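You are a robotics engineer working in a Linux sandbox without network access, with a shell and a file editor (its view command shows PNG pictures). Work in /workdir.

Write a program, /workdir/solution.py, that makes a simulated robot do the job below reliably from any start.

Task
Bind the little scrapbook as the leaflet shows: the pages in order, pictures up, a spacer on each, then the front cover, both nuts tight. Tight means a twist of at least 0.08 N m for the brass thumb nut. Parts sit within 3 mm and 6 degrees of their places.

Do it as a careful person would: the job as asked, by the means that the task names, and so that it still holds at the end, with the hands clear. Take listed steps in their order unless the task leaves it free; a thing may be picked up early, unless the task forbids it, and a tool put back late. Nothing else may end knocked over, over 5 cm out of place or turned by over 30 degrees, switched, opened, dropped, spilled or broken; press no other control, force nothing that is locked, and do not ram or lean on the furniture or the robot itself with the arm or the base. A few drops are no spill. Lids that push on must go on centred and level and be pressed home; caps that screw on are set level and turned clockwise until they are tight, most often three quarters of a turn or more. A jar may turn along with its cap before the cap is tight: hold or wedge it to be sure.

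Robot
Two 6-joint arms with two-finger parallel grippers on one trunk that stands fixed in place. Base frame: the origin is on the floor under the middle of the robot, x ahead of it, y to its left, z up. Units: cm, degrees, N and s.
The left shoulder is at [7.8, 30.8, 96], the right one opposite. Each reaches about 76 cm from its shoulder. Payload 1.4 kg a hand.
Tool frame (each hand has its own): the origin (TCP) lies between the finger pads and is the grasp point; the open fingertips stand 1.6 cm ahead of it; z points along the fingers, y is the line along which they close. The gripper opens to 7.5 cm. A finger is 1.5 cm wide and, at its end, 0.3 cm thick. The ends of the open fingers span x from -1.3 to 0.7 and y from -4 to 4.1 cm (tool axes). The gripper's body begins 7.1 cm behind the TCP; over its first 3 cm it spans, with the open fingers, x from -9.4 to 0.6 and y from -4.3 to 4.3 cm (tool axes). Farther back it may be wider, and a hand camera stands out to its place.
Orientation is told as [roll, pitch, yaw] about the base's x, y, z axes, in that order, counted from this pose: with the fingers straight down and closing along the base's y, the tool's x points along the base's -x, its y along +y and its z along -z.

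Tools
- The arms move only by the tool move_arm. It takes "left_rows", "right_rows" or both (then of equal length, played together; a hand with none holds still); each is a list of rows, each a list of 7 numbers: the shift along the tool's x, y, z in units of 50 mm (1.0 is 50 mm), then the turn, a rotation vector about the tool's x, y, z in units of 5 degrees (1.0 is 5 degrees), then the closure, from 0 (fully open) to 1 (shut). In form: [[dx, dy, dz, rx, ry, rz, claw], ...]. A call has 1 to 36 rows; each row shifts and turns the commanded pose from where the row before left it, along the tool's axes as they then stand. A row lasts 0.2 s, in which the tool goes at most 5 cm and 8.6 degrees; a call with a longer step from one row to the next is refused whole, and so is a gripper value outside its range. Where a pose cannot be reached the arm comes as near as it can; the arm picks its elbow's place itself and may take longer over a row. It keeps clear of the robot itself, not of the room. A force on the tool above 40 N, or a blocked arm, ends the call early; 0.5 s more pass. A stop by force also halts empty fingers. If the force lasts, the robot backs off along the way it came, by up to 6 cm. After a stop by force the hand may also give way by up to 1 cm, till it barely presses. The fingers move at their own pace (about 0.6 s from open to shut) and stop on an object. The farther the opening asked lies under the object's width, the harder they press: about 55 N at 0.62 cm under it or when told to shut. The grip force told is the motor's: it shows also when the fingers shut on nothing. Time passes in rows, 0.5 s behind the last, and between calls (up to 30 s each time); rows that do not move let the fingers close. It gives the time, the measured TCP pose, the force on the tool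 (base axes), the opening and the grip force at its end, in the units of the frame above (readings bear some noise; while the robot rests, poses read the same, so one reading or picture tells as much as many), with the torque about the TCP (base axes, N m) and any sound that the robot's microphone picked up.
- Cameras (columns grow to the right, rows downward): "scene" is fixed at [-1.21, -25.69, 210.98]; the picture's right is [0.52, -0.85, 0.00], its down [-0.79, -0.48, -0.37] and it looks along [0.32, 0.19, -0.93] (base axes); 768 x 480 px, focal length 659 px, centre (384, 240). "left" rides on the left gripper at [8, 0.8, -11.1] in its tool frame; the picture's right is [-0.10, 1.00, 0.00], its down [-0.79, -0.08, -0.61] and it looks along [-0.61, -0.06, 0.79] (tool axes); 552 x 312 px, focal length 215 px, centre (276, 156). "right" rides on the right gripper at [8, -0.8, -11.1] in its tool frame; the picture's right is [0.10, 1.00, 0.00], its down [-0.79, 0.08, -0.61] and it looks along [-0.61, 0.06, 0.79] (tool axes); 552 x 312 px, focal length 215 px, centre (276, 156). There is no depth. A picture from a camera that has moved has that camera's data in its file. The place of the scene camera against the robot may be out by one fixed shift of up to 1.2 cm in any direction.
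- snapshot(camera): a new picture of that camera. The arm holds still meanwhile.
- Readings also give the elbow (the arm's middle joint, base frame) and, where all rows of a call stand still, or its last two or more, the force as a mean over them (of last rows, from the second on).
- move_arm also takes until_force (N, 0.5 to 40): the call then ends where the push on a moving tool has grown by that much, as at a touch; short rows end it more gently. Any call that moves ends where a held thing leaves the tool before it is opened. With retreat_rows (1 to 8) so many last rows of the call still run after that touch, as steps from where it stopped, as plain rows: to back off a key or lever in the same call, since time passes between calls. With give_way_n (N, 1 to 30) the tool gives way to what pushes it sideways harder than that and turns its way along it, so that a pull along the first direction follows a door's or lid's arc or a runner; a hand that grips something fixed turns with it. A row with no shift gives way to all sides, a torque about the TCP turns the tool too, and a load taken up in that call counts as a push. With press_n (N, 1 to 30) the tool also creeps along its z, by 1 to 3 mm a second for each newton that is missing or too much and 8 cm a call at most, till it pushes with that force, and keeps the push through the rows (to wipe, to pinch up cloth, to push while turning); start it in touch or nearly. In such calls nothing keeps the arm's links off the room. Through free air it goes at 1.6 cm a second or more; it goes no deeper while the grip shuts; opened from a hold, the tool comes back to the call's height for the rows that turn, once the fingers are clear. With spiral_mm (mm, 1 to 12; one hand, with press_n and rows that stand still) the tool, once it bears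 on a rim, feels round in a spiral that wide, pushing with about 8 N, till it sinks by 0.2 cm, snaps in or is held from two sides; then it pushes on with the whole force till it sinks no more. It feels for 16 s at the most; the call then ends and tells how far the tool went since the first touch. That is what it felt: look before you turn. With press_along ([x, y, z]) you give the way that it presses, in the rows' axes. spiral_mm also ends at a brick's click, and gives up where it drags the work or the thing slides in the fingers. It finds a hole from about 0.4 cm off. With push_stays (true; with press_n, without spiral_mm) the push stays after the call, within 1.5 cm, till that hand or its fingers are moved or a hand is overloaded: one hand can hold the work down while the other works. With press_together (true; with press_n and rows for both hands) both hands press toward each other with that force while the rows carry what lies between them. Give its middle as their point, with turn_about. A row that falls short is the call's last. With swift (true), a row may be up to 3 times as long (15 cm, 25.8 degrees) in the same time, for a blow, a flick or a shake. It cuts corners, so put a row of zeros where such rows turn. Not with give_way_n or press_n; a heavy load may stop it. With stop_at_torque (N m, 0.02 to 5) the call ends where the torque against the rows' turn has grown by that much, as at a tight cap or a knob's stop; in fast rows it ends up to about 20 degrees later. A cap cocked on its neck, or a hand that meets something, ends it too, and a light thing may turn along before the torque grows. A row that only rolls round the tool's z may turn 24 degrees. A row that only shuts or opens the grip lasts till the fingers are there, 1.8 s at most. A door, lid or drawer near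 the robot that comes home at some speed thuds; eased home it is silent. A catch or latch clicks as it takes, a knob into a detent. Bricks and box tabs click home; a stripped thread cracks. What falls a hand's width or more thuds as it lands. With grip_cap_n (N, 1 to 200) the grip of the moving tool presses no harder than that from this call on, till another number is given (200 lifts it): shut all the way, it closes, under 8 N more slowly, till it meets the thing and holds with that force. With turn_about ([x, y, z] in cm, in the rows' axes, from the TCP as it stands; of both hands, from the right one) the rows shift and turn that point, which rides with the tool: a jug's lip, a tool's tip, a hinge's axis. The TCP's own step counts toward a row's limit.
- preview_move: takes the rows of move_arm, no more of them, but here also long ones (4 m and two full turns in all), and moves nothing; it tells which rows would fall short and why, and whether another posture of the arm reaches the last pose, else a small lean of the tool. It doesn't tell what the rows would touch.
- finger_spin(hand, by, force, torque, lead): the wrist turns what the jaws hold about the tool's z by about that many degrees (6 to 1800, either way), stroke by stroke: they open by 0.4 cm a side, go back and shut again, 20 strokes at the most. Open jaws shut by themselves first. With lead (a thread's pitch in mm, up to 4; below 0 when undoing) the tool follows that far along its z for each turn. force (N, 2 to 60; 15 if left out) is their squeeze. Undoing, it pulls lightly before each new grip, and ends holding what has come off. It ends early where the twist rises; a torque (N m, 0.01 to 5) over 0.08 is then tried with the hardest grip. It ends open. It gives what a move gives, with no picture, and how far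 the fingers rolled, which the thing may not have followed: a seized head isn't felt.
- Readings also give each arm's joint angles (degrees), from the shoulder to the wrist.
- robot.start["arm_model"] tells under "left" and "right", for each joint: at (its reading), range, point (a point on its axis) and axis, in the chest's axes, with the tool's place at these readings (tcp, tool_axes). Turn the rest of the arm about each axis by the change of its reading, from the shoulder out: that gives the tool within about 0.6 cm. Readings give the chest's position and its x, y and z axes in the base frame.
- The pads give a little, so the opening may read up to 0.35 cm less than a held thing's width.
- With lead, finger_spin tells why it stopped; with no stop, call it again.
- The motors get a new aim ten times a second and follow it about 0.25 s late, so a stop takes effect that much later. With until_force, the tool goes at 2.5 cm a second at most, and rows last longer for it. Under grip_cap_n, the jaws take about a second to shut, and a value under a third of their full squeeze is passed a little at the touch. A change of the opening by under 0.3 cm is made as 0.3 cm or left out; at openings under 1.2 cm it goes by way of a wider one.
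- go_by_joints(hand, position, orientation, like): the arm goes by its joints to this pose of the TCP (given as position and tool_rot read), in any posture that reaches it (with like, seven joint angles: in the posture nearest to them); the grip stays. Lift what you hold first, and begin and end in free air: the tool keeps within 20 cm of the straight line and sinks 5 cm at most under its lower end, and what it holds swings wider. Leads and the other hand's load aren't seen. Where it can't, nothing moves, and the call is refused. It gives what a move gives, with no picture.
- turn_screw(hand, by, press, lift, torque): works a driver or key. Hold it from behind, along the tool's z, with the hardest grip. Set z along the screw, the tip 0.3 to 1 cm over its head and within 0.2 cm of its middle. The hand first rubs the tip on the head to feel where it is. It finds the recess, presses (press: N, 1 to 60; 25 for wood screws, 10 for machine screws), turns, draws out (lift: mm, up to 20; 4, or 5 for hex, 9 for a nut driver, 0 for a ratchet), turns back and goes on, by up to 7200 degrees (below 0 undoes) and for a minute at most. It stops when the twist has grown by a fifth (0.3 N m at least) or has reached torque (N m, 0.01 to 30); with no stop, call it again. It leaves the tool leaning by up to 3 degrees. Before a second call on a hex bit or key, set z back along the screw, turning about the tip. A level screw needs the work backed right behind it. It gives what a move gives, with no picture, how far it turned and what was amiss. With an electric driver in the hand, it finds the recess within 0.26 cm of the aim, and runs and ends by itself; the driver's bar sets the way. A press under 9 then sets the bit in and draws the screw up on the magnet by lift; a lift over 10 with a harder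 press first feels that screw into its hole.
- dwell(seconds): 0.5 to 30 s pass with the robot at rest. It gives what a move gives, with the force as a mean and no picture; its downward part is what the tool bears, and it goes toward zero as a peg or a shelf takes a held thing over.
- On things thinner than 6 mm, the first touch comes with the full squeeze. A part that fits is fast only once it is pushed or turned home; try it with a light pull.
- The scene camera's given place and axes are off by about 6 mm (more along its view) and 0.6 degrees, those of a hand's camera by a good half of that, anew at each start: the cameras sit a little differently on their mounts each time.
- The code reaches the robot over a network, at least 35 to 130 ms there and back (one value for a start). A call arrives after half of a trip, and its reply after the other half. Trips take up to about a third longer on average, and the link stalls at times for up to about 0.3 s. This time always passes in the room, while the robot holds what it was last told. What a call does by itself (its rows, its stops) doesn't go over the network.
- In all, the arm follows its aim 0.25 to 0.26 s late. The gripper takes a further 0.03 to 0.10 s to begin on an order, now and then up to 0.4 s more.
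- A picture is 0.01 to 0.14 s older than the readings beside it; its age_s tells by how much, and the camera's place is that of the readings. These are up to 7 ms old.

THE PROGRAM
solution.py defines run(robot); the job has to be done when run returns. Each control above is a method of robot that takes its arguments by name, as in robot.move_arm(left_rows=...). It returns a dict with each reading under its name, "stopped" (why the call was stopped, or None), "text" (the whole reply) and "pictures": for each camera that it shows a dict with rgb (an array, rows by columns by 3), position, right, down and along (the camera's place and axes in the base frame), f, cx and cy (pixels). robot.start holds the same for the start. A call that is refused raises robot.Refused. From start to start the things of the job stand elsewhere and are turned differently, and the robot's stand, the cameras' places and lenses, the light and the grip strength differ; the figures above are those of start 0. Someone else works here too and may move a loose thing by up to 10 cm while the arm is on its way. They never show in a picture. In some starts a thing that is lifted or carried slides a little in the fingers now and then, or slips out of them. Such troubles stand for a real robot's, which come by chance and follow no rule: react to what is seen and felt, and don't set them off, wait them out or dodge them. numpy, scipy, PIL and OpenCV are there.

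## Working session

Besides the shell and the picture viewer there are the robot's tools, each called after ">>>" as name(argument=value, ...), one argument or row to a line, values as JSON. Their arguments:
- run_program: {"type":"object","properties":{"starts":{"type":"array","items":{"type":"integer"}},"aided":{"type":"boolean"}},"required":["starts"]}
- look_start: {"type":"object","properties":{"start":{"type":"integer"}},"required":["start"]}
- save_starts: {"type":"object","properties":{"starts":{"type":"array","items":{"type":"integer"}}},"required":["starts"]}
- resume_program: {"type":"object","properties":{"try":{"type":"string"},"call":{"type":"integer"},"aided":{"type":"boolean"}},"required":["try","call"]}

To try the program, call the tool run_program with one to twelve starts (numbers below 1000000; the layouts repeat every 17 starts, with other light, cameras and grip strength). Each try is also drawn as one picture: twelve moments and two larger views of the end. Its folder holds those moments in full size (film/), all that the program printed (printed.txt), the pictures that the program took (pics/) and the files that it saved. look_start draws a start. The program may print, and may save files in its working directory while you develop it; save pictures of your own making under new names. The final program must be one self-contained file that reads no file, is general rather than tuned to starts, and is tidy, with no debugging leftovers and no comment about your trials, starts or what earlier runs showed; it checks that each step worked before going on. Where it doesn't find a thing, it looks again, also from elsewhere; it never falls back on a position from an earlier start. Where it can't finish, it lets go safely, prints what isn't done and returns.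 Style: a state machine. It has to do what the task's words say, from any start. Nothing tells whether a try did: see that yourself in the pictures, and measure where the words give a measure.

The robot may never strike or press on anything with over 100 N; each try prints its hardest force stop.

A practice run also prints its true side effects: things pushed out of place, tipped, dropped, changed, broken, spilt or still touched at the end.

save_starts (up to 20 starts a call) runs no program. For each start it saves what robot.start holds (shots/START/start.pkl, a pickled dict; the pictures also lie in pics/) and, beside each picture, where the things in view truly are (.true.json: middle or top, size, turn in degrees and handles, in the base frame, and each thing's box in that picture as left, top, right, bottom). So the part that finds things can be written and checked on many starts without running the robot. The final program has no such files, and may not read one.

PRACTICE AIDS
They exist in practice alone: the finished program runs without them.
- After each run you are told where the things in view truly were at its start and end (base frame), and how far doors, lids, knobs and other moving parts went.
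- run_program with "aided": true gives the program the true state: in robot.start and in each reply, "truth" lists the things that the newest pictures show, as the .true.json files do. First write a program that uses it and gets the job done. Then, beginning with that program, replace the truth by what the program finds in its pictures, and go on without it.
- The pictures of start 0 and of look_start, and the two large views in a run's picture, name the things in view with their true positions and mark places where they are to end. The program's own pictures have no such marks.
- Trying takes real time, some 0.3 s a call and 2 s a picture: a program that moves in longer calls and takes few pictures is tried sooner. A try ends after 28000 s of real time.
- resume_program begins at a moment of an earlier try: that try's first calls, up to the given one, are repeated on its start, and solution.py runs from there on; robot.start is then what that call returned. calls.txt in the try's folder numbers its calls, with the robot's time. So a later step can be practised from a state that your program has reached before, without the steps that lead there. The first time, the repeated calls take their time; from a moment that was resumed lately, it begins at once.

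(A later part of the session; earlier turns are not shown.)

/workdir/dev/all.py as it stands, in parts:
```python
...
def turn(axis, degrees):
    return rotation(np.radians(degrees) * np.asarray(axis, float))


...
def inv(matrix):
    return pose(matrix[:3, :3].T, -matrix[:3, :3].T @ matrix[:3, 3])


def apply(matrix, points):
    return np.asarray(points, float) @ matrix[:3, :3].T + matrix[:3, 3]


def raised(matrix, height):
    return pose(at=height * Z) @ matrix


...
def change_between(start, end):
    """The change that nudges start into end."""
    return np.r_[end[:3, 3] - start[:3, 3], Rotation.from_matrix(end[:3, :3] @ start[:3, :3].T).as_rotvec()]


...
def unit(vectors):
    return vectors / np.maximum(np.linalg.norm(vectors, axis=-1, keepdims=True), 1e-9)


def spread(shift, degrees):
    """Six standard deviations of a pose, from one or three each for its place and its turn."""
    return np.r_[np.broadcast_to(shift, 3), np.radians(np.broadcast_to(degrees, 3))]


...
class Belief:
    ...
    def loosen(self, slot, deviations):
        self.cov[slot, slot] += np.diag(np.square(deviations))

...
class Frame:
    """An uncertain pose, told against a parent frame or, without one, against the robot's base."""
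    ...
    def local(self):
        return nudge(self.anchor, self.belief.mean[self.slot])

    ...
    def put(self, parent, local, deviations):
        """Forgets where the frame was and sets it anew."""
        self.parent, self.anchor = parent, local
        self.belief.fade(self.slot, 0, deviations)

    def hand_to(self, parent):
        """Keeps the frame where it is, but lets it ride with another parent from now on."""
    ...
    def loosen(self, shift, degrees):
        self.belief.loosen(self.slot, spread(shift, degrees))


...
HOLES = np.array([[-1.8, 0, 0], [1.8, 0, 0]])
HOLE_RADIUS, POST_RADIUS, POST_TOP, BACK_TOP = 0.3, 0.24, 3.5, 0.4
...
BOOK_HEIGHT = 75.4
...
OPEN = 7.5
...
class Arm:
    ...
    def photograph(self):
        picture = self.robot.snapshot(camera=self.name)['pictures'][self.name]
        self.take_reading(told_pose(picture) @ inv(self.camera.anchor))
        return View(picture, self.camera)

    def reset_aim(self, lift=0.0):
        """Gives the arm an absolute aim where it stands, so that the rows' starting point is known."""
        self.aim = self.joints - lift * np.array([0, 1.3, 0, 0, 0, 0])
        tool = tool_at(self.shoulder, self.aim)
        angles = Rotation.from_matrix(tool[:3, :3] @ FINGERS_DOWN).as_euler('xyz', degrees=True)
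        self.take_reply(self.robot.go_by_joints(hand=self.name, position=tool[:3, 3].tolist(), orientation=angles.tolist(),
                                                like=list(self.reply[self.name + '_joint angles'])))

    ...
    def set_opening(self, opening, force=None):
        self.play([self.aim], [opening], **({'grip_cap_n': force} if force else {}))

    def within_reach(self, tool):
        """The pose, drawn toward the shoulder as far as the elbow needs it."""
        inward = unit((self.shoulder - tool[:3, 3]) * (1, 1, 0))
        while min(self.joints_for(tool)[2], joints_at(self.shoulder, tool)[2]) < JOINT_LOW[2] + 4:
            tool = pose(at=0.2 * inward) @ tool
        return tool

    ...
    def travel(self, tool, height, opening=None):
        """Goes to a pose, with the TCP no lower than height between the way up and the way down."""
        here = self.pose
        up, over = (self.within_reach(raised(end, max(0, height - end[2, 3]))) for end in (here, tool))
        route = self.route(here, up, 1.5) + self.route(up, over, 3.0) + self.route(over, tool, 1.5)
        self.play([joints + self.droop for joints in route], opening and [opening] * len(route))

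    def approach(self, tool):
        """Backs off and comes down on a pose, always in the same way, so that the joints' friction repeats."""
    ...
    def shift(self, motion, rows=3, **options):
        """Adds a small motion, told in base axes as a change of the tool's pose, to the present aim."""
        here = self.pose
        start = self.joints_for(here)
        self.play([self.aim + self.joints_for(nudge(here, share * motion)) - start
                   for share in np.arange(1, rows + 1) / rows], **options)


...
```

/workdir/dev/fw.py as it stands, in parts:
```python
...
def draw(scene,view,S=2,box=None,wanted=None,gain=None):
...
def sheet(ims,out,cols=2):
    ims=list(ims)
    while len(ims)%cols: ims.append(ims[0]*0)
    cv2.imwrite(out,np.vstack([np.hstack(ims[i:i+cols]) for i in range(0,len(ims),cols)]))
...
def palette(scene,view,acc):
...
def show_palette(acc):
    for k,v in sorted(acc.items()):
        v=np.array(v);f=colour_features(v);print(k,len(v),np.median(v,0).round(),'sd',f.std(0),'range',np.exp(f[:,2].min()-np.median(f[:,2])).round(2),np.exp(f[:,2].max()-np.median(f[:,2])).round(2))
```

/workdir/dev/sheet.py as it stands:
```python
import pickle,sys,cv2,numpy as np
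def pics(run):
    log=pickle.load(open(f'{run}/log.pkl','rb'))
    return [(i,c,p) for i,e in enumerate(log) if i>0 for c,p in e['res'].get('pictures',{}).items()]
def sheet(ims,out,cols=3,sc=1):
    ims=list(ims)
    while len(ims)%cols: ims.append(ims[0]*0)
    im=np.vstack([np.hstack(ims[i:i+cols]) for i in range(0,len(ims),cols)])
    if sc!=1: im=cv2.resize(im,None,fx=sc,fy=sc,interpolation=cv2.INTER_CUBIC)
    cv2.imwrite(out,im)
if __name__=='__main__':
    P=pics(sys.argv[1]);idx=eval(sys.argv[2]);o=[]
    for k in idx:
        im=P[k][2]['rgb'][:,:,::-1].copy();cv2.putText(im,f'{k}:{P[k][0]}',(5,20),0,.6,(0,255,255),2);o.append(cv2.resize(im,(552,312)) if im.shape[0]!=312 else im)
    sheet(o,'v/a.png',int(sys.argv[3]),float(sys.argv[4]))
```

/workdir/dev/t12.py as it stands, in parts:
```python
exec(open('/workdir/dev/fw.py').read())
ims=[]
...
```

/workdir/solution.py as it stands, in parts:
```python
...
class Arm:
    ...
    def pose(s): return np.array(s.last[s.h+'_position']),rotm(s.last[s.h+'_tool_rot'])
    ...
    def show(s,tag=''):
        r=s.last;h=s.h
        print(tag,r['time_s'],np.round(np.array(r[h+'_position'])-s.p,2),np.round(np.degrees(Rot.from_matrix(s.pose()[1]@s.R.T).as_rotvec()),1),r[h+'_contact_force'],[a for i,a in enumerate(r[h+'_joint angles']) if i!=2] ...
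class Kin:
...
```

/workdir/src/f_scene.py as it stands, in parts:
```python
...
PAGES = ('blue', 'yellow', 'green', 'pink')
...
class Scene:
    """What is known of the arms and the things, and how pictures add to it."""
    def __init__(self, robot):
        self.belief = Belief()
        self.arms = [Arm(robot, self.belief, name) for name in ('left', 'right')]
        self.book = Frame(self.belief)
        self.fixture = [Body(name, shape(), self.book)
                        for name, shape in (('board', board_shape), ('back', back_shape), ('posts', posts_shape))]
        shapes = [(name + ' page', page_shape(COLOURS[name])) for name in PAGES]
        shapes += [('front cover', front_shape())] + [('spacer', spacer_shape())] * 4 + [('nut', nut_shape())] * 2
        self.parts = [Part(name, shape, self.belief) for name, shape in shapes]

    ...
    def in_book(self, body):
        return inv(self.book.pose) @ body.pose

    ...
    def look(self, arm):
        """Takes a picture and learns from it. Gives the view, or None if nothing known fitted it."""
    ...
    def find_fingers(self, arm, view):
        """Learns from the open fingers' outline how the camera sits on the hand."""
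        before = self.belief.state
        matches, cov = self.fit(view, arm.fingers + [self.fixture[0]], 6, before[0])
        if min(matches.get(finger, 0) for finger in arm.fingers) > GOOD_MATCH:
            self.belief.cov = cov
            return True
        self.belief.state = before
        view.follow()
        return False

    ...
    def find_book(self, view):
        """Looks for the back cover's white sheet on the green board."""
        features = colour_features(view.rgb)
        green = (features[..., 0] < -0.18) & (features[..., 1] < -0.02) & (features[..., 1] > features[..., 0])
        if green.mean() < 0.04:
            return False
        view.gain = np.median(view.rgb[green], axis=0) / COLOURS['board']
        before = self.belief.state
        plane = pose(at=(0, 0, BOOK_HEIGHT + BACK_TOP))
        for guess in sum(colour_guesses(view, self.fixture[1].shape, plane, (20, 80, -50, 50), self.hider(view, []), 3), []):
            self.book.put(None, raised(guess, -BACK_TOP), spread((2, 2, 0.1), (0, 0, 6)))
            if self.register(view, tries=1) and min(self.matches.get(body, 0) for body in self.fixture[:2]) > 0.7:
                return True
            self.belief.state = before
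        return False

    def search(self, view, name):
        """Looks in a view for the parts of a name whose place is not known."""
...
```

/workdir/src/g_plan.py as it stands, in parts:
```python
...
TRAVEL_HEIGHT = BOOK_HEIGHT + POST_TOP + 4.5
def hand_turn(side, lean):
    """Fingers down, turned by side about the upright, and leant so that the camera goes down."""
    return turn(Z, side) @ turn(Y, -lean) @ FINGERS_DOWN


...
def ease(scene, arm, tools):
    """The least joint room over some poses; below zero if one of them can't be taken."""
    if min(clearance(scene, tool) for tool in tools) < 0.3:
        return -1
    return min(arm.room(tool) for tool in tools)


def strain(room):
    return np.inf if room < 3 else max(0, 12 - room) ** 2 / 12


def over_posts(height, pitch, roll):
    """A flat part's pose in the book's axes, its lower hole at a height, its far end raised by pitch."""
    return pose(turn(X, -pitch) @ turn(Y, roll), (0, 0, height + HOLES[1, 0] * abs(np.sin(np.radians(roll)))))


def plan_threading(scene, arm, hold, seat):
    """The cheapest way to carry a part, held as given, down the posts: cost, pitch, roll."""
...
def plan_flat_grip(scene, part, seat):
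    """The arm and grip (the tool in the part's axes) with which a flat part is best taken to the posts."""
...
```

View /workdir/v/a.png

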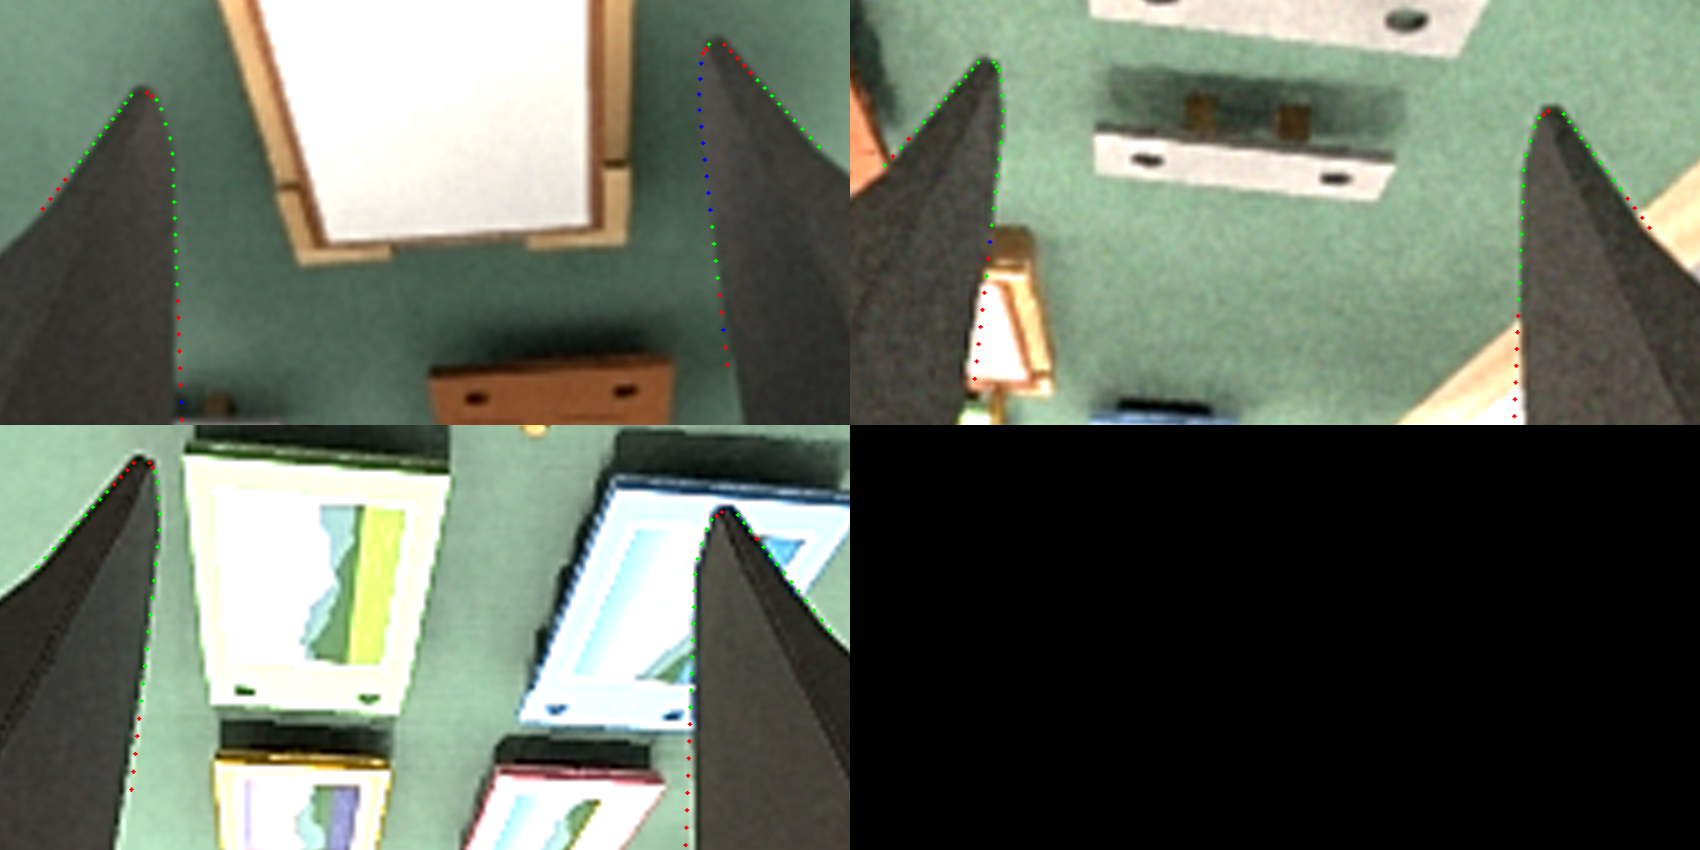

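```bash
cd /workdir; cat >> src/g_plan.py <<'E'
def plan_view(scene, arm, target, distance):
    """A pose from which the arm's camera has a point in the clear part of its picture, or None."""
    toward = target - arm.shoulder
    facing, best = np.degrees(np.arctan2(toward[1], toward[0])), (np.inf, None)
    for side, lean in itertools.product((0, -25, 25, -50, 50), (5, 15, 25, 35)):
        rot = hand_turn(facing + side, lean)
        tool = pose(rot, target - rot @ (arm.camera.anchor[:3, 3] + distance * unit(np.array([-0.36, 0, 0.93]))))
        room = ease(scene, arm, [tool]) if scene.book_known else arm.room(tool)
        best = min(best, (strain(room) + (side / 40) ** 2 + (lean / 20) ** 2, tool), key=lambda plan: plan[0])
    return best[1]


E
python - <<'E'
s=open('/workdir/src/f_scene.py').read()
s=s.replace("        self.book = Frame(self.belief)\n","        self.book, self.book_known, self.matches = Frame(self.belief), False, {}\n")
s=s.replace("""> 0.7:
                return True
            self.belief.state = before""","""> 0.7:
                self.book_known = True
                return True
            self.belief.state = before""")
open('/workdir/src/f_scene.py','w').write(s)
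E
cat > src/h_job.py <<'E'
# ---------------------------------------------------------------- the job

ORDER = [name for colour in PAGES for name in (colour + ' page', 'spacer')] + ['front cover']


def note(*words):
    pass


class Job:
    """The state machine: each state does one step, checks it and names the next state."""

    def __init__(self, robot):
        self.robot, self.scene = robot, Scene(robot)
        self.todo, self.stack_top = list(ORDER), BACK_TOP
        self.part = self.arm = self.grip = None

    def run(self):
        state = self.start
        while state:
            note('STATE', state.__name__, self.part and self.part.name)
            state = state()

    def park(self, arm):
        side = np.sign(arm.shoulder[1])
        arm.travel(pose(hand_turn(0, 10), (30, 37 * side, 94)), TRAVEL_HEIGHT + 3)

    def use(self, arm):
        if self.arm not in (None, arm):
            self.park(self.arm)
        self.arm = arm

    def start(self):
        for arm in self.scene.arms:
            arm.reset_aim()
            note('reset', arm.aim - arm.joints)
        for arm in self.scene.arms:
            self.park(arm)
            note('parked', arm.aim - arm.joints)
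        return self.survey

    def survey(self):
        scene = self.scene
        for arm, y in ((0, 8), (0, 20), (1, -12), (1, -32)):
            arm = scene.arms[arm]
            self.use(arm)
            arm.travel(plan_view(scene, arm, np.array([47, y, BOOK_HEIGHT]), 32), TRAVEL_HEIGHT)
            if scene.book_known:
                view = scene.look(arm)
            else:
                view = arm.photograph()
                if not scene.find_book(view):
                    continue
            if view:
                note('fingers', scene.find_fingers(arm, view))
                for name in dict.fromkeys(part.name for part in scene.parts):
                    scene.search(view, name)
            note('survey', [part.name for part in scene.parts if not part.known])
        return self.choose

    def choose(self):
        if not self.todo:
            return None
        parts = [part for part in self.scene.parts if part.name == self.todo[0] and part.known and not part.bound]
        self.part = min(parts, key=lambda part: np.linalg.norm(part.frame.local[:2, 3]))
        arm, self.grip = plan_flat_grip(self.scene, self.part, self.stack_top)
        self.use(arm)
        return self.pick

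    def off_by(self, goal):
        return change_between(self.arm.pose, goal)

    def pick(self):
        scene, arm, part = self.scene, self.arm, self.part
        arm.travel(arm.within_reach(raised(part.pose @ self.grip, 4)), TRAVEL_HEIGHT, OPEN)
        view = scene.look(arm)
        note('fingers', scene.find_fingers(arm, view), part.match)
        for _ in range(4):
            arm.approach(raised(part.pose @ self.grip, 1.3))
            scene.look(arm)
            miss = self.off_by(raised(part.pose @ self.grip, 1.3))
            note('hover', miss, part.match, arm.droop)
            if np.linalg.norm(miss[:3]) < 0.2:
                break
        arm.shift(np.r_[0, 0, -1.3 + miss[2], 0, 0, 0], 4)
        scene.look(arm)
        note('down', self.off_by(part.pose @ self.grip), part.match)
        arm.set_opening(0, 14)
        part.frame.loosen((0.15, 0.1, 0.05), (1, 1, 2))
        scene.look(arm)
        note('shut', arm.width, arm.reply[arm.name + '_finger_force'], part.frame.local, part.match)
        part.frame.hand_to(arm)
        arm.shift(np.r_[0, 0, 2, 0, 0, 0], 4)
        part.frame.loosen(0.05, 1.5)
        scene.look(arm)
        note('lifted', arm.width, inv(part.frame.local) @ inv(self.grip), part.match)
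        return self.thread

    def hole_places(self):
        holes = apply(self.scene.in_book(self.part), HOLES)
        return holes[np.argsort(holes[:, 0])] - HOLES

    def thread(self):
        scene, arm, part = self.scene, self.arm, self.part
        (_, pitch, roll), half = min((plan_threading(scene, arm, pose(turn(Z, half)) @ inv(part.frame.local), self.stack_top), half)
                                     for half in ((0, 180) if part.name == 'spacer' else (0,)))

        def tool_for(height):
            return scene.book.pose @ over_posts(height, pitch, roll) @ pose(turn(Z, half)) @ inv(part.frame.local)

        arm.travel(arm.within_reach(tool_for(POST_TOP + 2)), TRAVEL_HEIGHT)
        part.frame.loosen(0.05, 1)
        scene.look(arm)
        note('above', pitch, roll, self.hole_places(), part.match)
        for _ in range(8):
            arm.approach(tool_for(POST_TOP + 0.35))
            scene.look(arm)
            holes = self.hole_places()
            note('align', holes, part.match, arm.droop)
            if np.hypot(holes[:, 0], holes[:, 1]).max() < 0.08 and 0.05 < holes[:, 2].min() - POST_TOP < 0.6:
                break
        arm.shift(np.r_[0, 0, POST_TOP - 0.6 - holes[:, 2].mean(), 0, 0, 0], 3)
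        part.frame.loosen(0.05, 2)
        scene.look(arm)
        holes = self.hole_places()
        note('entered', holes, part.match, arm.reply[arm.name + '_contact_force'])
        for _ in range(3):
            gap = holes[:, 2].min() - self.stack_top - 0.55
            if gap < 0.2:
                break
            arm.shift(np.r_[0, 0, -gap, 0, 0, 0], 5)
            part.frame.loosen(0.05, 2)
            scene.look(arm)
            holes = self.hole_places()
            note('lower', holes, part.match, arm.reply[arm.name + '_contact_force'])
        arm.set_opening(OPEN)
        part.frame.put(scene.book, pose(turn(Z, half), (0, 0, self.stack_top)), spread((0.06, 0.06, 0.1), 1.5))
        arm.shift(np.r_[0, 0, 2, 0, 0, 0], 3)
        scene.look(arm)
        note('released', part.frame.local, part.match)
        part.bound = part.level_known = True
        self.stack_top += part.shape.thickness
        self.todo.pop(0)
        return self.choose


def run(robot):
    Job(robot).run()
E
cat > dev/wrap.py <<'E'


# ================= development wrapper (not part of the final program)
import pickle, time, traceback
_LOG = []; _NOTES = []; _T = [0.0]
def _fmt(w):
    if isinstance(w, np.ndarray):
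        if w.shape == (4, 4): w = np.r_[w[:3, 3], np.degrees(Rotation.from_matrix(w[:3, :3]).as_rotvec())]
        return '[' + ' '.join(f'{x:.2f}' for x in w.ravel()) + ']'
    if isinstance(w, (float, np.floating)): return f'{w:.2f}'
    return str(w)
def note(*words):
    _NOTES.append(f'{len(_LOG) - 1} {_T[0]:.0f}s ' + ' '.join(_fmt(w) for w in words))
class _Logged:
    def __init__(s, robot):
        s.r, s.start, s.Refused = robot, robot.start, robot.Refused
        _LOG.append(dict(name='start', args={}, res=robot.start))
    def __getattr__(s, n):
        def f(**k):
            r = getattr(s.r, n)(**k); _T[0] = r.get('time_s', _T[0])
            _LOG.append(dict(name=n, args=k, res=r)); return r
        return f
_run = run
def run(robot):
    t = time.time()
    try: _run(_Logged(robot))
    except Exception:
        _NOTES.append(traceback.format_exc()); print(traceback.format_exc()[-600:])
    finally:
        if not getattr(robot, 'replay', False):
            pickle.dump(_LOG, open('log.pkl', 'wb')); open('notes.txt', 'w').write('\n'.join(_NOTES) + '\n')
            print('real', round(time.time() - t), 'sim', _T[0], 'calls', len(_LOG))
E
cat > dev/build.sh <<'E'
#!/bin/bash
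# build.sh [extra.py] : development build
cd /workdir; cat src/*.py $1 dev/wrap.py > solution.py; python -m py_compile solution.py && wc -l solution.py
E
chmod +x dev/build.sh; echo "ORDER = ORDER[:2]" > dev/x.py; dev/build.sh dev/x.py
```

```text
1194 solution.py
```

>>> run_program(
  starts=[2],
)

```text
start 2: the program ran to its end; ended at 18 s after 13 calls; force stops 0; side effects: none; picture: runs/008_start2/film.png
truly, at the start (base frame, cm): blue scrapbook page middle [42.0, 10.0, 75.7], turned -90.0 degrees; grey spacer strip middle [41.5, -18.5, 75.5], turned -90.0 degrees; yellow scrapbook page middle [51.2, 24.5, 75.7], turned -90.0 degrees; grey spacer strip middle [41.5, -24.0, 75.5], turned -90.0 degrees; green scrapbook page middle [51.2, 10.0, 75.7], turned -90.0 degrees; grey spacer strip middle [41.5, -29.5, 75.5], turned -90.0 degrees; pink scrapbook page middle [42.0, 24.5, 75.7], turned -90.0 degrees; grey spacer strip middle [41.5, -35.0, 75.5], turned -90.0 degrees; scrapbook front middle [51.2, -21.6, 75.6], turned -90.0 degrees; brass thumb nut middle [51.2, -32.5, 74.9], turned -90.0 degrees; brass thumb nut middle [51.2, -37.5, 74.9], turned -90.0 degrees; green craft board middle [47.0, -5.0, 74.6], turned -90.0 degrees; scrapbook back middle [49.5, -5.1, 77.1], turned -90.0 degrees
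truly, at the end (base frame, cm): blue scrapbook page middle [42.0, 10.0, 75.7], turned -90.0 degrees; grey spacer strip middle [41.5, -18.5, 75.5], turned -90.0 degrees; yellow scrapbook page middle [51.2, 24.5, 75.7], turned -90.0 degrees; grey spacer strip middle [41.5, -24.0, 75.5], turned -90.0 degrees; green scrapbook page middle [51.2, 10.0, 75.7], turned -90.0 degrees; grey spacer strip middle [41.5, -29.5, 75.5], turned -90.0 degrees; pink scrapbook page middle [42.0, 24.5, 75.7], turned -90.0 degrees; grey spacer strip middle [41.5, -35.0, 75.5], turned -90.0 degrees; scrapbook front middle [51.2, -21.6, 75.6], turned -90.0 degrees; brass thumb nut middle [51.2, -32.5, 74.9], turned -90.0 degrees; brass thumb nut middle [51.2, -37.5, 74.9], turned -90.0 degrees; scrapbook back middle [49.5, -5.1, 77.1], turned -90.0 degrees; green craft board middle [47.0, -5.0, 74.6], turned -90.0 degrees; orange t-shirt middle [61.1, 53.7, 77.3], its own corners (two of the hem, then the upper outer ends) [[53.8, 53.7, 73.6], [61.0, 55.1, 73.6], [66.4, 44.4, 73.6], [56.2, 62.1, 73.6]], the middle of its top edge [69.0, 52.7, 74.2], 19% lying open
Traceback (most recent call last):
  File "solution.py", line 1188, in run
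    try: _run(_Logged(robot))
         ~~~~^^^^^^^^^^^^^^^^
  File "solution.py", line 1161, in run
    Job(robot).run()
    ~~~~~~~~~~~~~~^^
  File "solution.py", line 1035, in run
    state = state()
  File "solution.py", line 1078, in choose
    self.part = min(parts, key=lambda part: np.linalg.norm(part.frame.local[:2, 3]))
                ~~~^^^^^^^^^^^^^^^^^^^^^^^^^^^^^^^^^^^^^^^^^^^^^^^^^^^^^^^^^^^^^^^^^
ValueError: min() iterable argument is empty
```

```bash
cd /workdir; head -20 runs/008_start2/notes.txt; python dev/sheet.py runs/008_start2 "[0,1,2,3]" 2 1.4
```

```text
head: cannot open 'runs/008_start2/notes.txt' for reading: No such file or directory
Traceback (most recent call last):
  File "/workdir/dev/sheet.py", line 12, in <module>
    P=pics(sys.argv[1]);idx=eval(sys.argv[2]);o=[]
  File "/workdir/dev/sheet.py", line 3, in pics
    log=pickle.load(open(f'{run}/log.pkl','rb'))
                    ~~~~^^^^^^^^^^^^^^^^^^^^^^^
FileNotFoundError: [Errno 2] No such file or directory: 'runs/008_start2/log.pkl'
```

View /workdir/v/a.png

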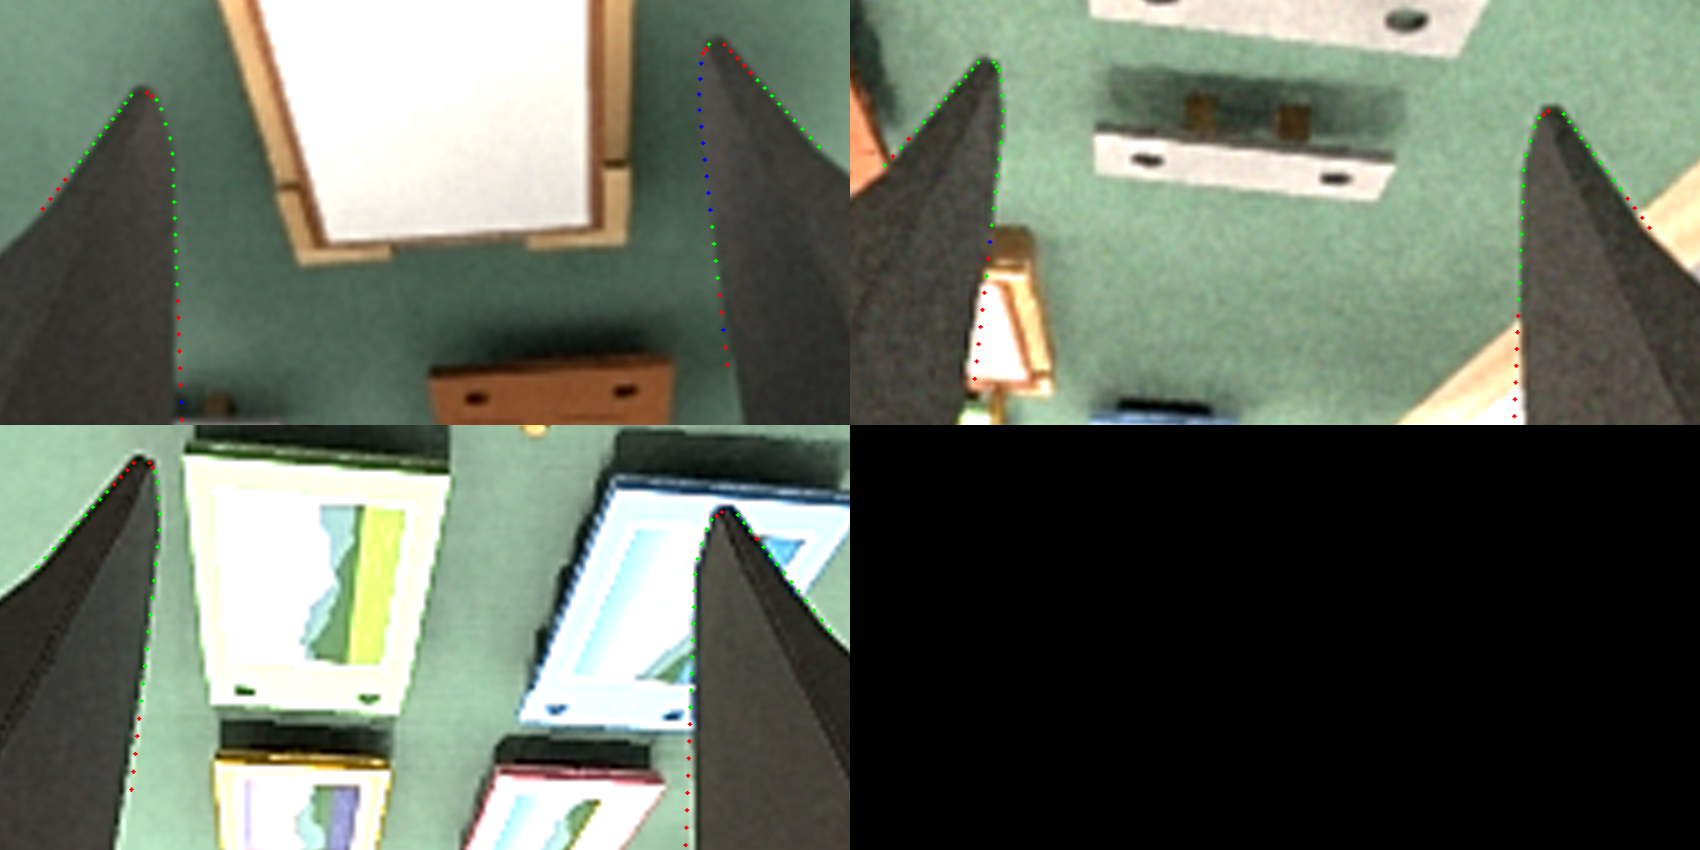

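```bash
cd /workdir; sed -i "s/if not getattr(robot, 'replay', False):/if type(robot).__name__ != 'Replay':/" dev/wrap.py; ls runs/008_start2/pics; cat runs/008_start2/calls.txt; python - <<'E'
import cv2,glob,numpy as np
f=[x for x in sorted(glob.glob('runs/008_start2/pics/*.png')) if '000_' not in x and 'scene' not in x][-4:]
I=[cv2.imread(x) for x in f];cv2.imwrite('v/a.png',np.vstack([np.hstack(I[:2]),np.hstack(I[2:4])]))
E
```

```text
000_left.json
000_left.png
000_right.json
000_right.png
000_scene.json
000_scene.png
007_left.json
007_left.png
009_left.json
009_left.png
013_right.json
013_right.png
016_right.json
016_right.png
1 0.8 s go_by_joints
2 1.5 s go_by_joints
3 4.1 s move_arm
4 5.9 s move_arm
5 8.8 s move_arm
6 8.9 s snapshot
7 10.7 s move_arm
8 10.7 s snapshot
9 13.1 s move_arm
10 16.0 s move_arm
11 16.0 s snapshot
12 18.2 s move_arm
13 18.2 s snapshot
```

View /workdir/v/a.png

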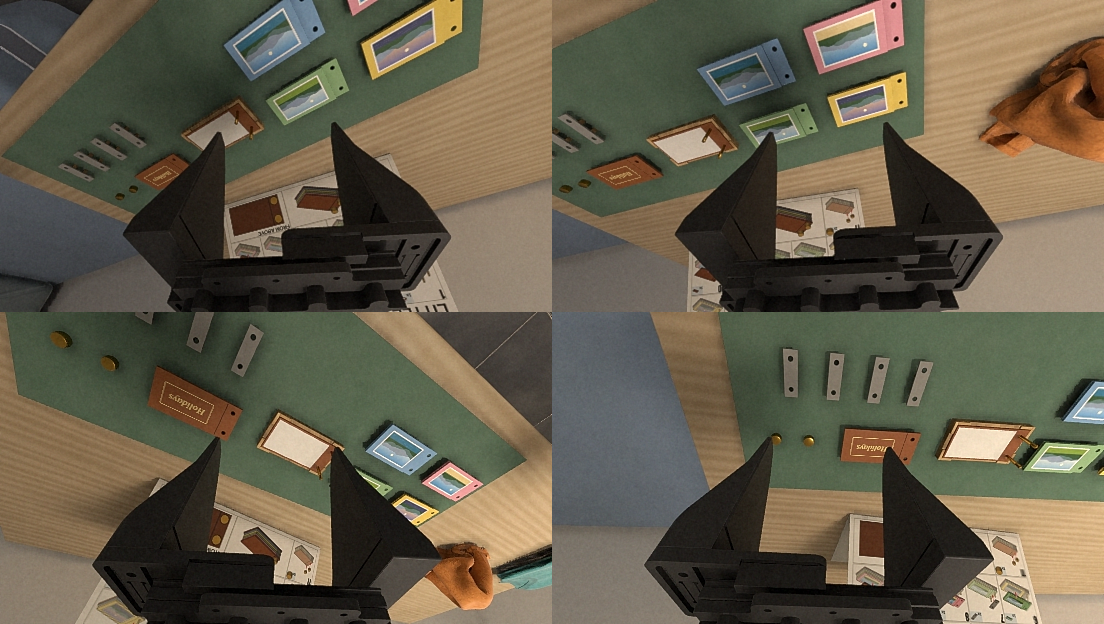

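```bash
cd /workdir; python - <<'E'
import cv2,numpy as np
im=cv2.imread('runs/008_start2/pics/016_right.png')[:,:,::-1].astype(float);p=np.median(im[10:30,200:400].reshape(-1,3),0);print(p,np.log((p+4)/(p[1]+4)))
s=open('/workdir/src/f_scene.py').read()
s=s.replace("green = (features[..., 0] < -0.18) & (features[..., 1] < -0.02) & (features[..., 1] > features[..., 0])","green = (features[..., :2] < 0.03).all(2) & (features[..., :2].sum(2) < -0.22)\n        green &= view.rgb[..., 1] > np.percentile(view.rgb[..., 1], 20)")
open('/workdir/src/f_scene.py','w').write(s)
E
cat > dev/replay.py <<'E'
"""replay.py RUN [calls to draw] [box] [scale] : plays RUN's log to RUN's own solution.py (or SRC=1: to the sources)"""
import sys,pickle,os,glob
run_dir=sys.argv[1]
log=pickle.load(open(f'{run_dir}/log.pkl','rb'))
exec(open('/workdir/dev/fw.py').read())
if os.environ.get('SRC'): exec(open('/workdir/dev/x.py').read()+open('/workdir/dev/wrap.py').read())
else: exec(compile(open(f'{run_dir}/solution.py').read(),f'{run_dir}/solution.py','exec'))
want=eval(sys.argv[2]) if len(sys.argv)>2 else []
box=eval(sys.argv[3]) if len(sys.argv)>3 else None
S=int(sys.argv[4]) if len(sys.argv)>4 else 1
cols=int(sys.argv[5]) if len(sys.argv)>5 else 3
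class Done(BaseException): pass
class Replay:
    start=log[0]['res'];Refused=type('Refused',(Exception,),{});i=0
    def __getattr__(s,n):
        def f(**k):
            s.i+=1
            if s.i>=len(log) or (want and s.i>max(want)): raise Done
            assert log[s.i]['name']==n,(s.i,n,log[s.i]['name'])
            return log[s.i]['res']
        return f
robot=Replay();ims=[];acc={}
_reg=Scene.register
def reg(self,view,*a,**k):
    r=_reg(self,view,*a,**k);globals()['scene']=self;globals()['view']=view
    if robot.i in want:
        im=draw(self,view,S,box) if not os.environ.get('RAW') else cv2.resize(np.clip(view.rgb[:,:,::-1]*1.3/view.gain.mean(),0,255).astype('uint8'),None,fx=S,fy=S,interpolation=cv2.INTER_CUBIC)[box[1]*S:box[3]*S,box[0]*S:box[2]*S]
        im=im.copy();cv2.putText(im,str(robot.i),(5,20),0,.6,(0,255,255),2);ims.append(im)
        print(robot.i,[(b.name[:5],round(float(m),2)) for b,m in self.matches.items()])
    if os.environ.get('PAL') and r: palette(self,view,acc)
    return r
Scene.register=reg
if os.environ.get('HOOK'): exec(open(os.environ['HOOK']).read())
try: run(robot)
except Done: pass
if ims: sheet(ims,'/workdir/v/a.png',cols)
if os.environ.get('NOTES'): print('\n'.join(_NOTES))
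if acc: show_palette(acc)
E
dev/build.sh dev/x.py
```

```text
[ 86. 100.  77.] [-0.14458123  0.         -0.24994174]
1195 solution.py
```

>>> run_program(
  starts=[2],
)

```text
start 2: the program ran to its end; ended at 108 s after 74 calls; force stops 1, the hardest at 65 N; side effects: mini spacer0 is still touched; picture: runs/009_start2/film.png
truly, at the start (base frame, cm): blue scrapbook page middle [42.0, 10.0, 75.7], turned -90.0 degrees; grey spacer strip middle [41.5, -18.5, 75.5], turned -90.0 degrees; yellow scrapbook page middle [51.2, 24.5, 75.7], turned -90.0 degrees; grey spacer strip middle [41.5, -24.0, 75.5], turned -90.0 degrees; green scrapbook page middle [51.2, 10.0, 75.7], turned -90.0 degrees; grey spacer strip middle [41.5, -29.5, 75.5], turned -90.0 degrees; pink scrapbook page middle [42.0, 24.5, 75.7], turned -90.0 degrees; grey spacer strip middle [41.5, -35.0, 75.5], turned -90.0 degrees; scrapbook front middle [51.2, -21.6, 75.6], turned -90.0 degrees; brass thumb nut middle [51.2, -32.5, 74.9], turned -90.0 degrees; brass thumb nut middle [51.2, -37.5, 74.9], turned -90.0 degrees; green craft board middle [47.0, -5.0, 74.6], turned -90.0 degrees; scrapbook back middle [49.5, -5.1, 77.1], turned -90.0 degrees
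truly, at the end (base frame, cm): blue scrapbook page middle [49.5, -5.0, 76.1], turned -91.0 degrees; grey spacer strip middle [26.6, -20.8, 74.3], turned -92.0 degrees; yellow scrapbook page middle [51.2, 24.5, 75.7], turned -90.0 degrees; grey spacer strip middle [41.5, -24.0, 75.5], turned -90.0 degrees; green scrapbook page middle [51.2, 10.0, 75.7], turned -90.0 degrees; grey spacer strip middle [41.5, -29.5, 75.5], turned -90.0 degrees; pink scrapbook page middle [42.0, 24.5, 75.7], turned -90.0 degrees; grey spacer strip middle [41.5, -35.0, 75.5], turned -90.0 degrees; scrapbook front middle [51.2, -21.6, 75.6], turned -90.0 degrees; brass thumb nut middle [51.2, -32.5, 74.9], turned -90.0 degrees; brass thumb nut middle [51.2, -37.5, 74.9], turned -90.0 degrees; green craft board middle [47.0, -5.0, 74.6], turned -90.0 degrees; scrapbook back middle [49.5, -5.1, 77.1], turned -90.0 degrees; orange t-shirt middle [61.1, 53.7, 77.3], its own corners (two of the hem, then the upper outer ends) [[53.8, 53.7, 73.6], [61.0, 55.1, 73.6], [66.4, 44.4, 73.6], [56.2, 62.1, 73.6]], the middle of its top edge [69.0, 52.7, 74.2], 19% lying open
^^^^^^^^^^^^^^^
  File "solution.py", line 1162, in run
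    Job(robot).run()
    ~~~~~~~~~~~~~~^^
  File "solution.py", line 1036, in run
    state = state()
  File "solution.py", line 1130, in thread
    arm.approach(tool_for(POST_TOP + 0.35))
    ~~~~~~~~~~~~^^^^^^^^^^^^^^^^^^^^^^^^^^^
  File "solution.py", line 725, in approach
    self.play([aim - share * stroke for share in (0.5, 1, 1, 0.8, 0.6, 0.4, 0.2, 0)])
    ~~~~~~~~~^^^^^^^^^^^^^^^^^^^^^^^^^^^^^^^^^^^^^^^^^^^^^^^^^^^^^^^^^^^^^^^^^^^^^^^^
  File "solution.py", line 690, in play
    raise Stopped(self.name)
<run_path>.Stopped: right

real 121 sim 107.8 calls 75
```

```bash
cd /workdir; cat $(ls -d runs/* | tail -1)/notes.txt
```

```text
0 0s STATE start None
1 1s reset [-0.03 0.09 -0.10 0.09 -0.05 0.03]
2 2s reset [-0.06 -0.03 0.01 0.02 0.00 -0.04]
3 4s parked [0.10 -0.73 0.95 -0.66 -0.31 -0.48]
4 6s parked [0.12 -0.84 0.63 -0.72 0.38 -0.55]
4 6s STATE survey None
6 9s fingers True
6 9s survey ['pink page']
8 15s fingers True
8 15s survey []
11 21s fingers True
11 21s survey []
13 24s fingers True
13 24s survey []
13 24s STATE choose None
14 27s STATE pick blue page
16 32s fingers False 1.00
18 34s hover [0.29 0.01 0.30 -0.00 -0.01 0.00] 0.99 [-0.07 -0.17 -0.59 0.60 -0.17 -0.15]
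20 37s hover [-0.06 0.07 -0.09 0.00 0.00 0.00] 0.99 [-0.01 -0.22 -0.41 0.55 -0.04 0.00]
22 38s down [-0.06 0.05 0.02 0.00 -0.00 0.00] 0.93
24 41s shut 5.58 11.10 [-7.51 14.98 -0.00 -0.90 -0.23 0.00] 0.86
26 42s lifted 5.58 [0.00 0.24 -0.25 1.55 0.08 0.02] 0.86
26 42s STATE thread blue page
28 45s above 1 -6 [-0.16 -0.03 6.48 -0.17 -0.01 6.83] 0.73
30 48s align [-0.22 -0.11 3.94 -0.24 -0.08 4.31] 0.72 [-0.10 0.17 -0.93 0.66 0.06 -0.27]
32 50s align [0.09 -0.03 3.82 0.07 -0.04 4.20] 0.67 [-0.12 -0.23 -0.17 0.39 -0.02 -0.03]
34 53s align [-0.24 0.11 3.40 -0.26 0.12 3.77] 0.74 [0.03 -0.18 -1.21 1.00 -0.27 -0.11]
36 56s align [0.01 -0.04 3.88 -0.01 -0.05 4.22] 0.72 [0.03 -0.75 -0.05 0.19 -0.24 -0.20]
38 57s entered [0.04 -0.05 3.14 0.02 -0.05 3.49] 0.76 [-1.6, 0.8, 0.1]
40 59s lower [0.09 -0.07 1.28 0.07 -0.06 1.65] 0.90 [0.1, -0.1, 2.9]
42 60s lower [0.10 -0.07 1.23 0.08 -0.06 1.60] 0.92 [0.9, -1.6, 3.8]
44 62s lower [0.11 -0.08 1.21 0.09 -0.08 1.57] 0.95 [-1.7, 0.7, 4.0]
47 65s released [0.05 0.01 0.39 -0.96 -0.17 -0.64] 0.99
47 65s STATE choose blue page
48 70s STATE pick spacer
50 74s fingers True 0.97
52 77s hover [-0.00 0.13 0.25 -0.00 0.00 -0.00] 0.48 [0.03 -0.15 -0.41 0.66 -0.19 -0.15]
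54 79s hover [0.04 0.24 0.03 0.00 0.00 0.00] 0.56 [0.19 -0.01 -0.72 0.89 -0.10 -0.15]
56 82s hover [-0.05 0.07 -0.05 0.00 -0.00 0.00] 0.52 [0.14 -0.05 -0.48 0.61 -0.04 -0.04]
58 83s down [-0.13 -0.00 0.04 0.00 -0.00 -0.00] 0.48
60 86s shut 5.58 10.50 [-8.00 -18.18 0.01 13.97 0.76 0.62] 0.65
62 88s lifted 5.58 [0.01 -0.09 -0.27 -14.22 -0.58 -0.34] 0.35
62 88s STATE thread spacer
64 91s above 0 0 [-1.75 -1.00 6.30 -1.75 -0.95 6.35] None
66 95s align [-1.67 -1.28 3.71 -1.67 -1.27 3.68] None [-0.22 7.34 -15.44 7.39 0.35 0.08]
68 98s align [-3.50 -2.17 1.93 -3.50 -2.15 1.80] 0.27 [-0.17 21.68 -47.44 23.69 0.06 0.03]
70 101s align [-6.05 -5.19 2.55 -6.05 -5.19 2.53] None [-0.21 52.65 -111.37 56.06 0.03 0.14]
72 105s align [-19.91 -16.91 -0.40 -19.91 -16.92 -0.33] None [-0.13 114.01 -238.98 123.59 0.05 0.08]
Traceback (most recent call last):
  File "solution.py", line 1189, in run
    try: _run(_Logged(robot))
         ~~~~^^^^^^^^^^^^^^^^
  File "solution.py", line 1162, in run
    Job(robot).run()
    ~~~~~~~~~~~~~~^^
  File "solution.py", line 1036, in run
    state = state()
  File "solution.py", line 1130, in thread
    arm.approach(tool_for(POST_TOP + 0.35))
    ~~~~~~~~~~~~^^^^^^^^^^^^^^^^^^^^^^^^^^^
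  File "solution.py", line 725, in approach
    self.play([aim - share * stroke for share in (0.5, 1, 1, 0.8, 0.6, 0.4, 0.2, 0)])
    ~~~~~~~~~^^^^^^^^^^^^^^^^^^^^^^^^^^^^^^^^^^^^^^^^^^^^^^^^^^^^^^^^^^^^^^^^^^^^^^^^
  File "solution.py", line 690, in play
    raise Stopped(self.name)
<run_path>.Stopped: right
```

```bash
cd /workdir; python dev/replay.py runs/009_start2 "[22,26,30,36,44,47,50,58,60]" "(180,30,380,200)" 3 3
```

```text
22 [('board', 1.0), ('blue ', 0.93), ('yello', 1.0), ('green', 0.99), ('pink ', 0.98)]
26 [('board', 1.0), ('blue ', 0.86), ('yello', 0.97), ('green', 0.98), ('pink ', 0.98)]
30 [('board', 1.0), ('back', 0.88), ('posts', 0.56), ('blue ', 0.72), ('green', 1.0)]
36 [('board', 1.0), ('back', 0.88), ('posts', 0.47), ('blue ', 0.72), ('green', 1.0)]
44 [('board', 1.0), ('back', 0.77), ('posts', 0.74), ('blue ', 0.95), ('green', 1.0)]
47 [('board', 1.0), ('back', 0.83), ('posts', 0.89), ('blue ', 0.99), ('green', 1.0)]
50 [('board', 1.0), ('back', 0.97), ('blue ', 1.0), ('front', 0.97), ('space', 0.97), ('space', 1.0)]
58 [('board', 1.0), ('back', 0.91), ('front', 1.0), ('space', 0.48), ('space', 0.84)]
60 [('board', 1.0), ('back', 1.0), ('front', 1.0), ('space', 0.65), ('space', 0.9)]
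```

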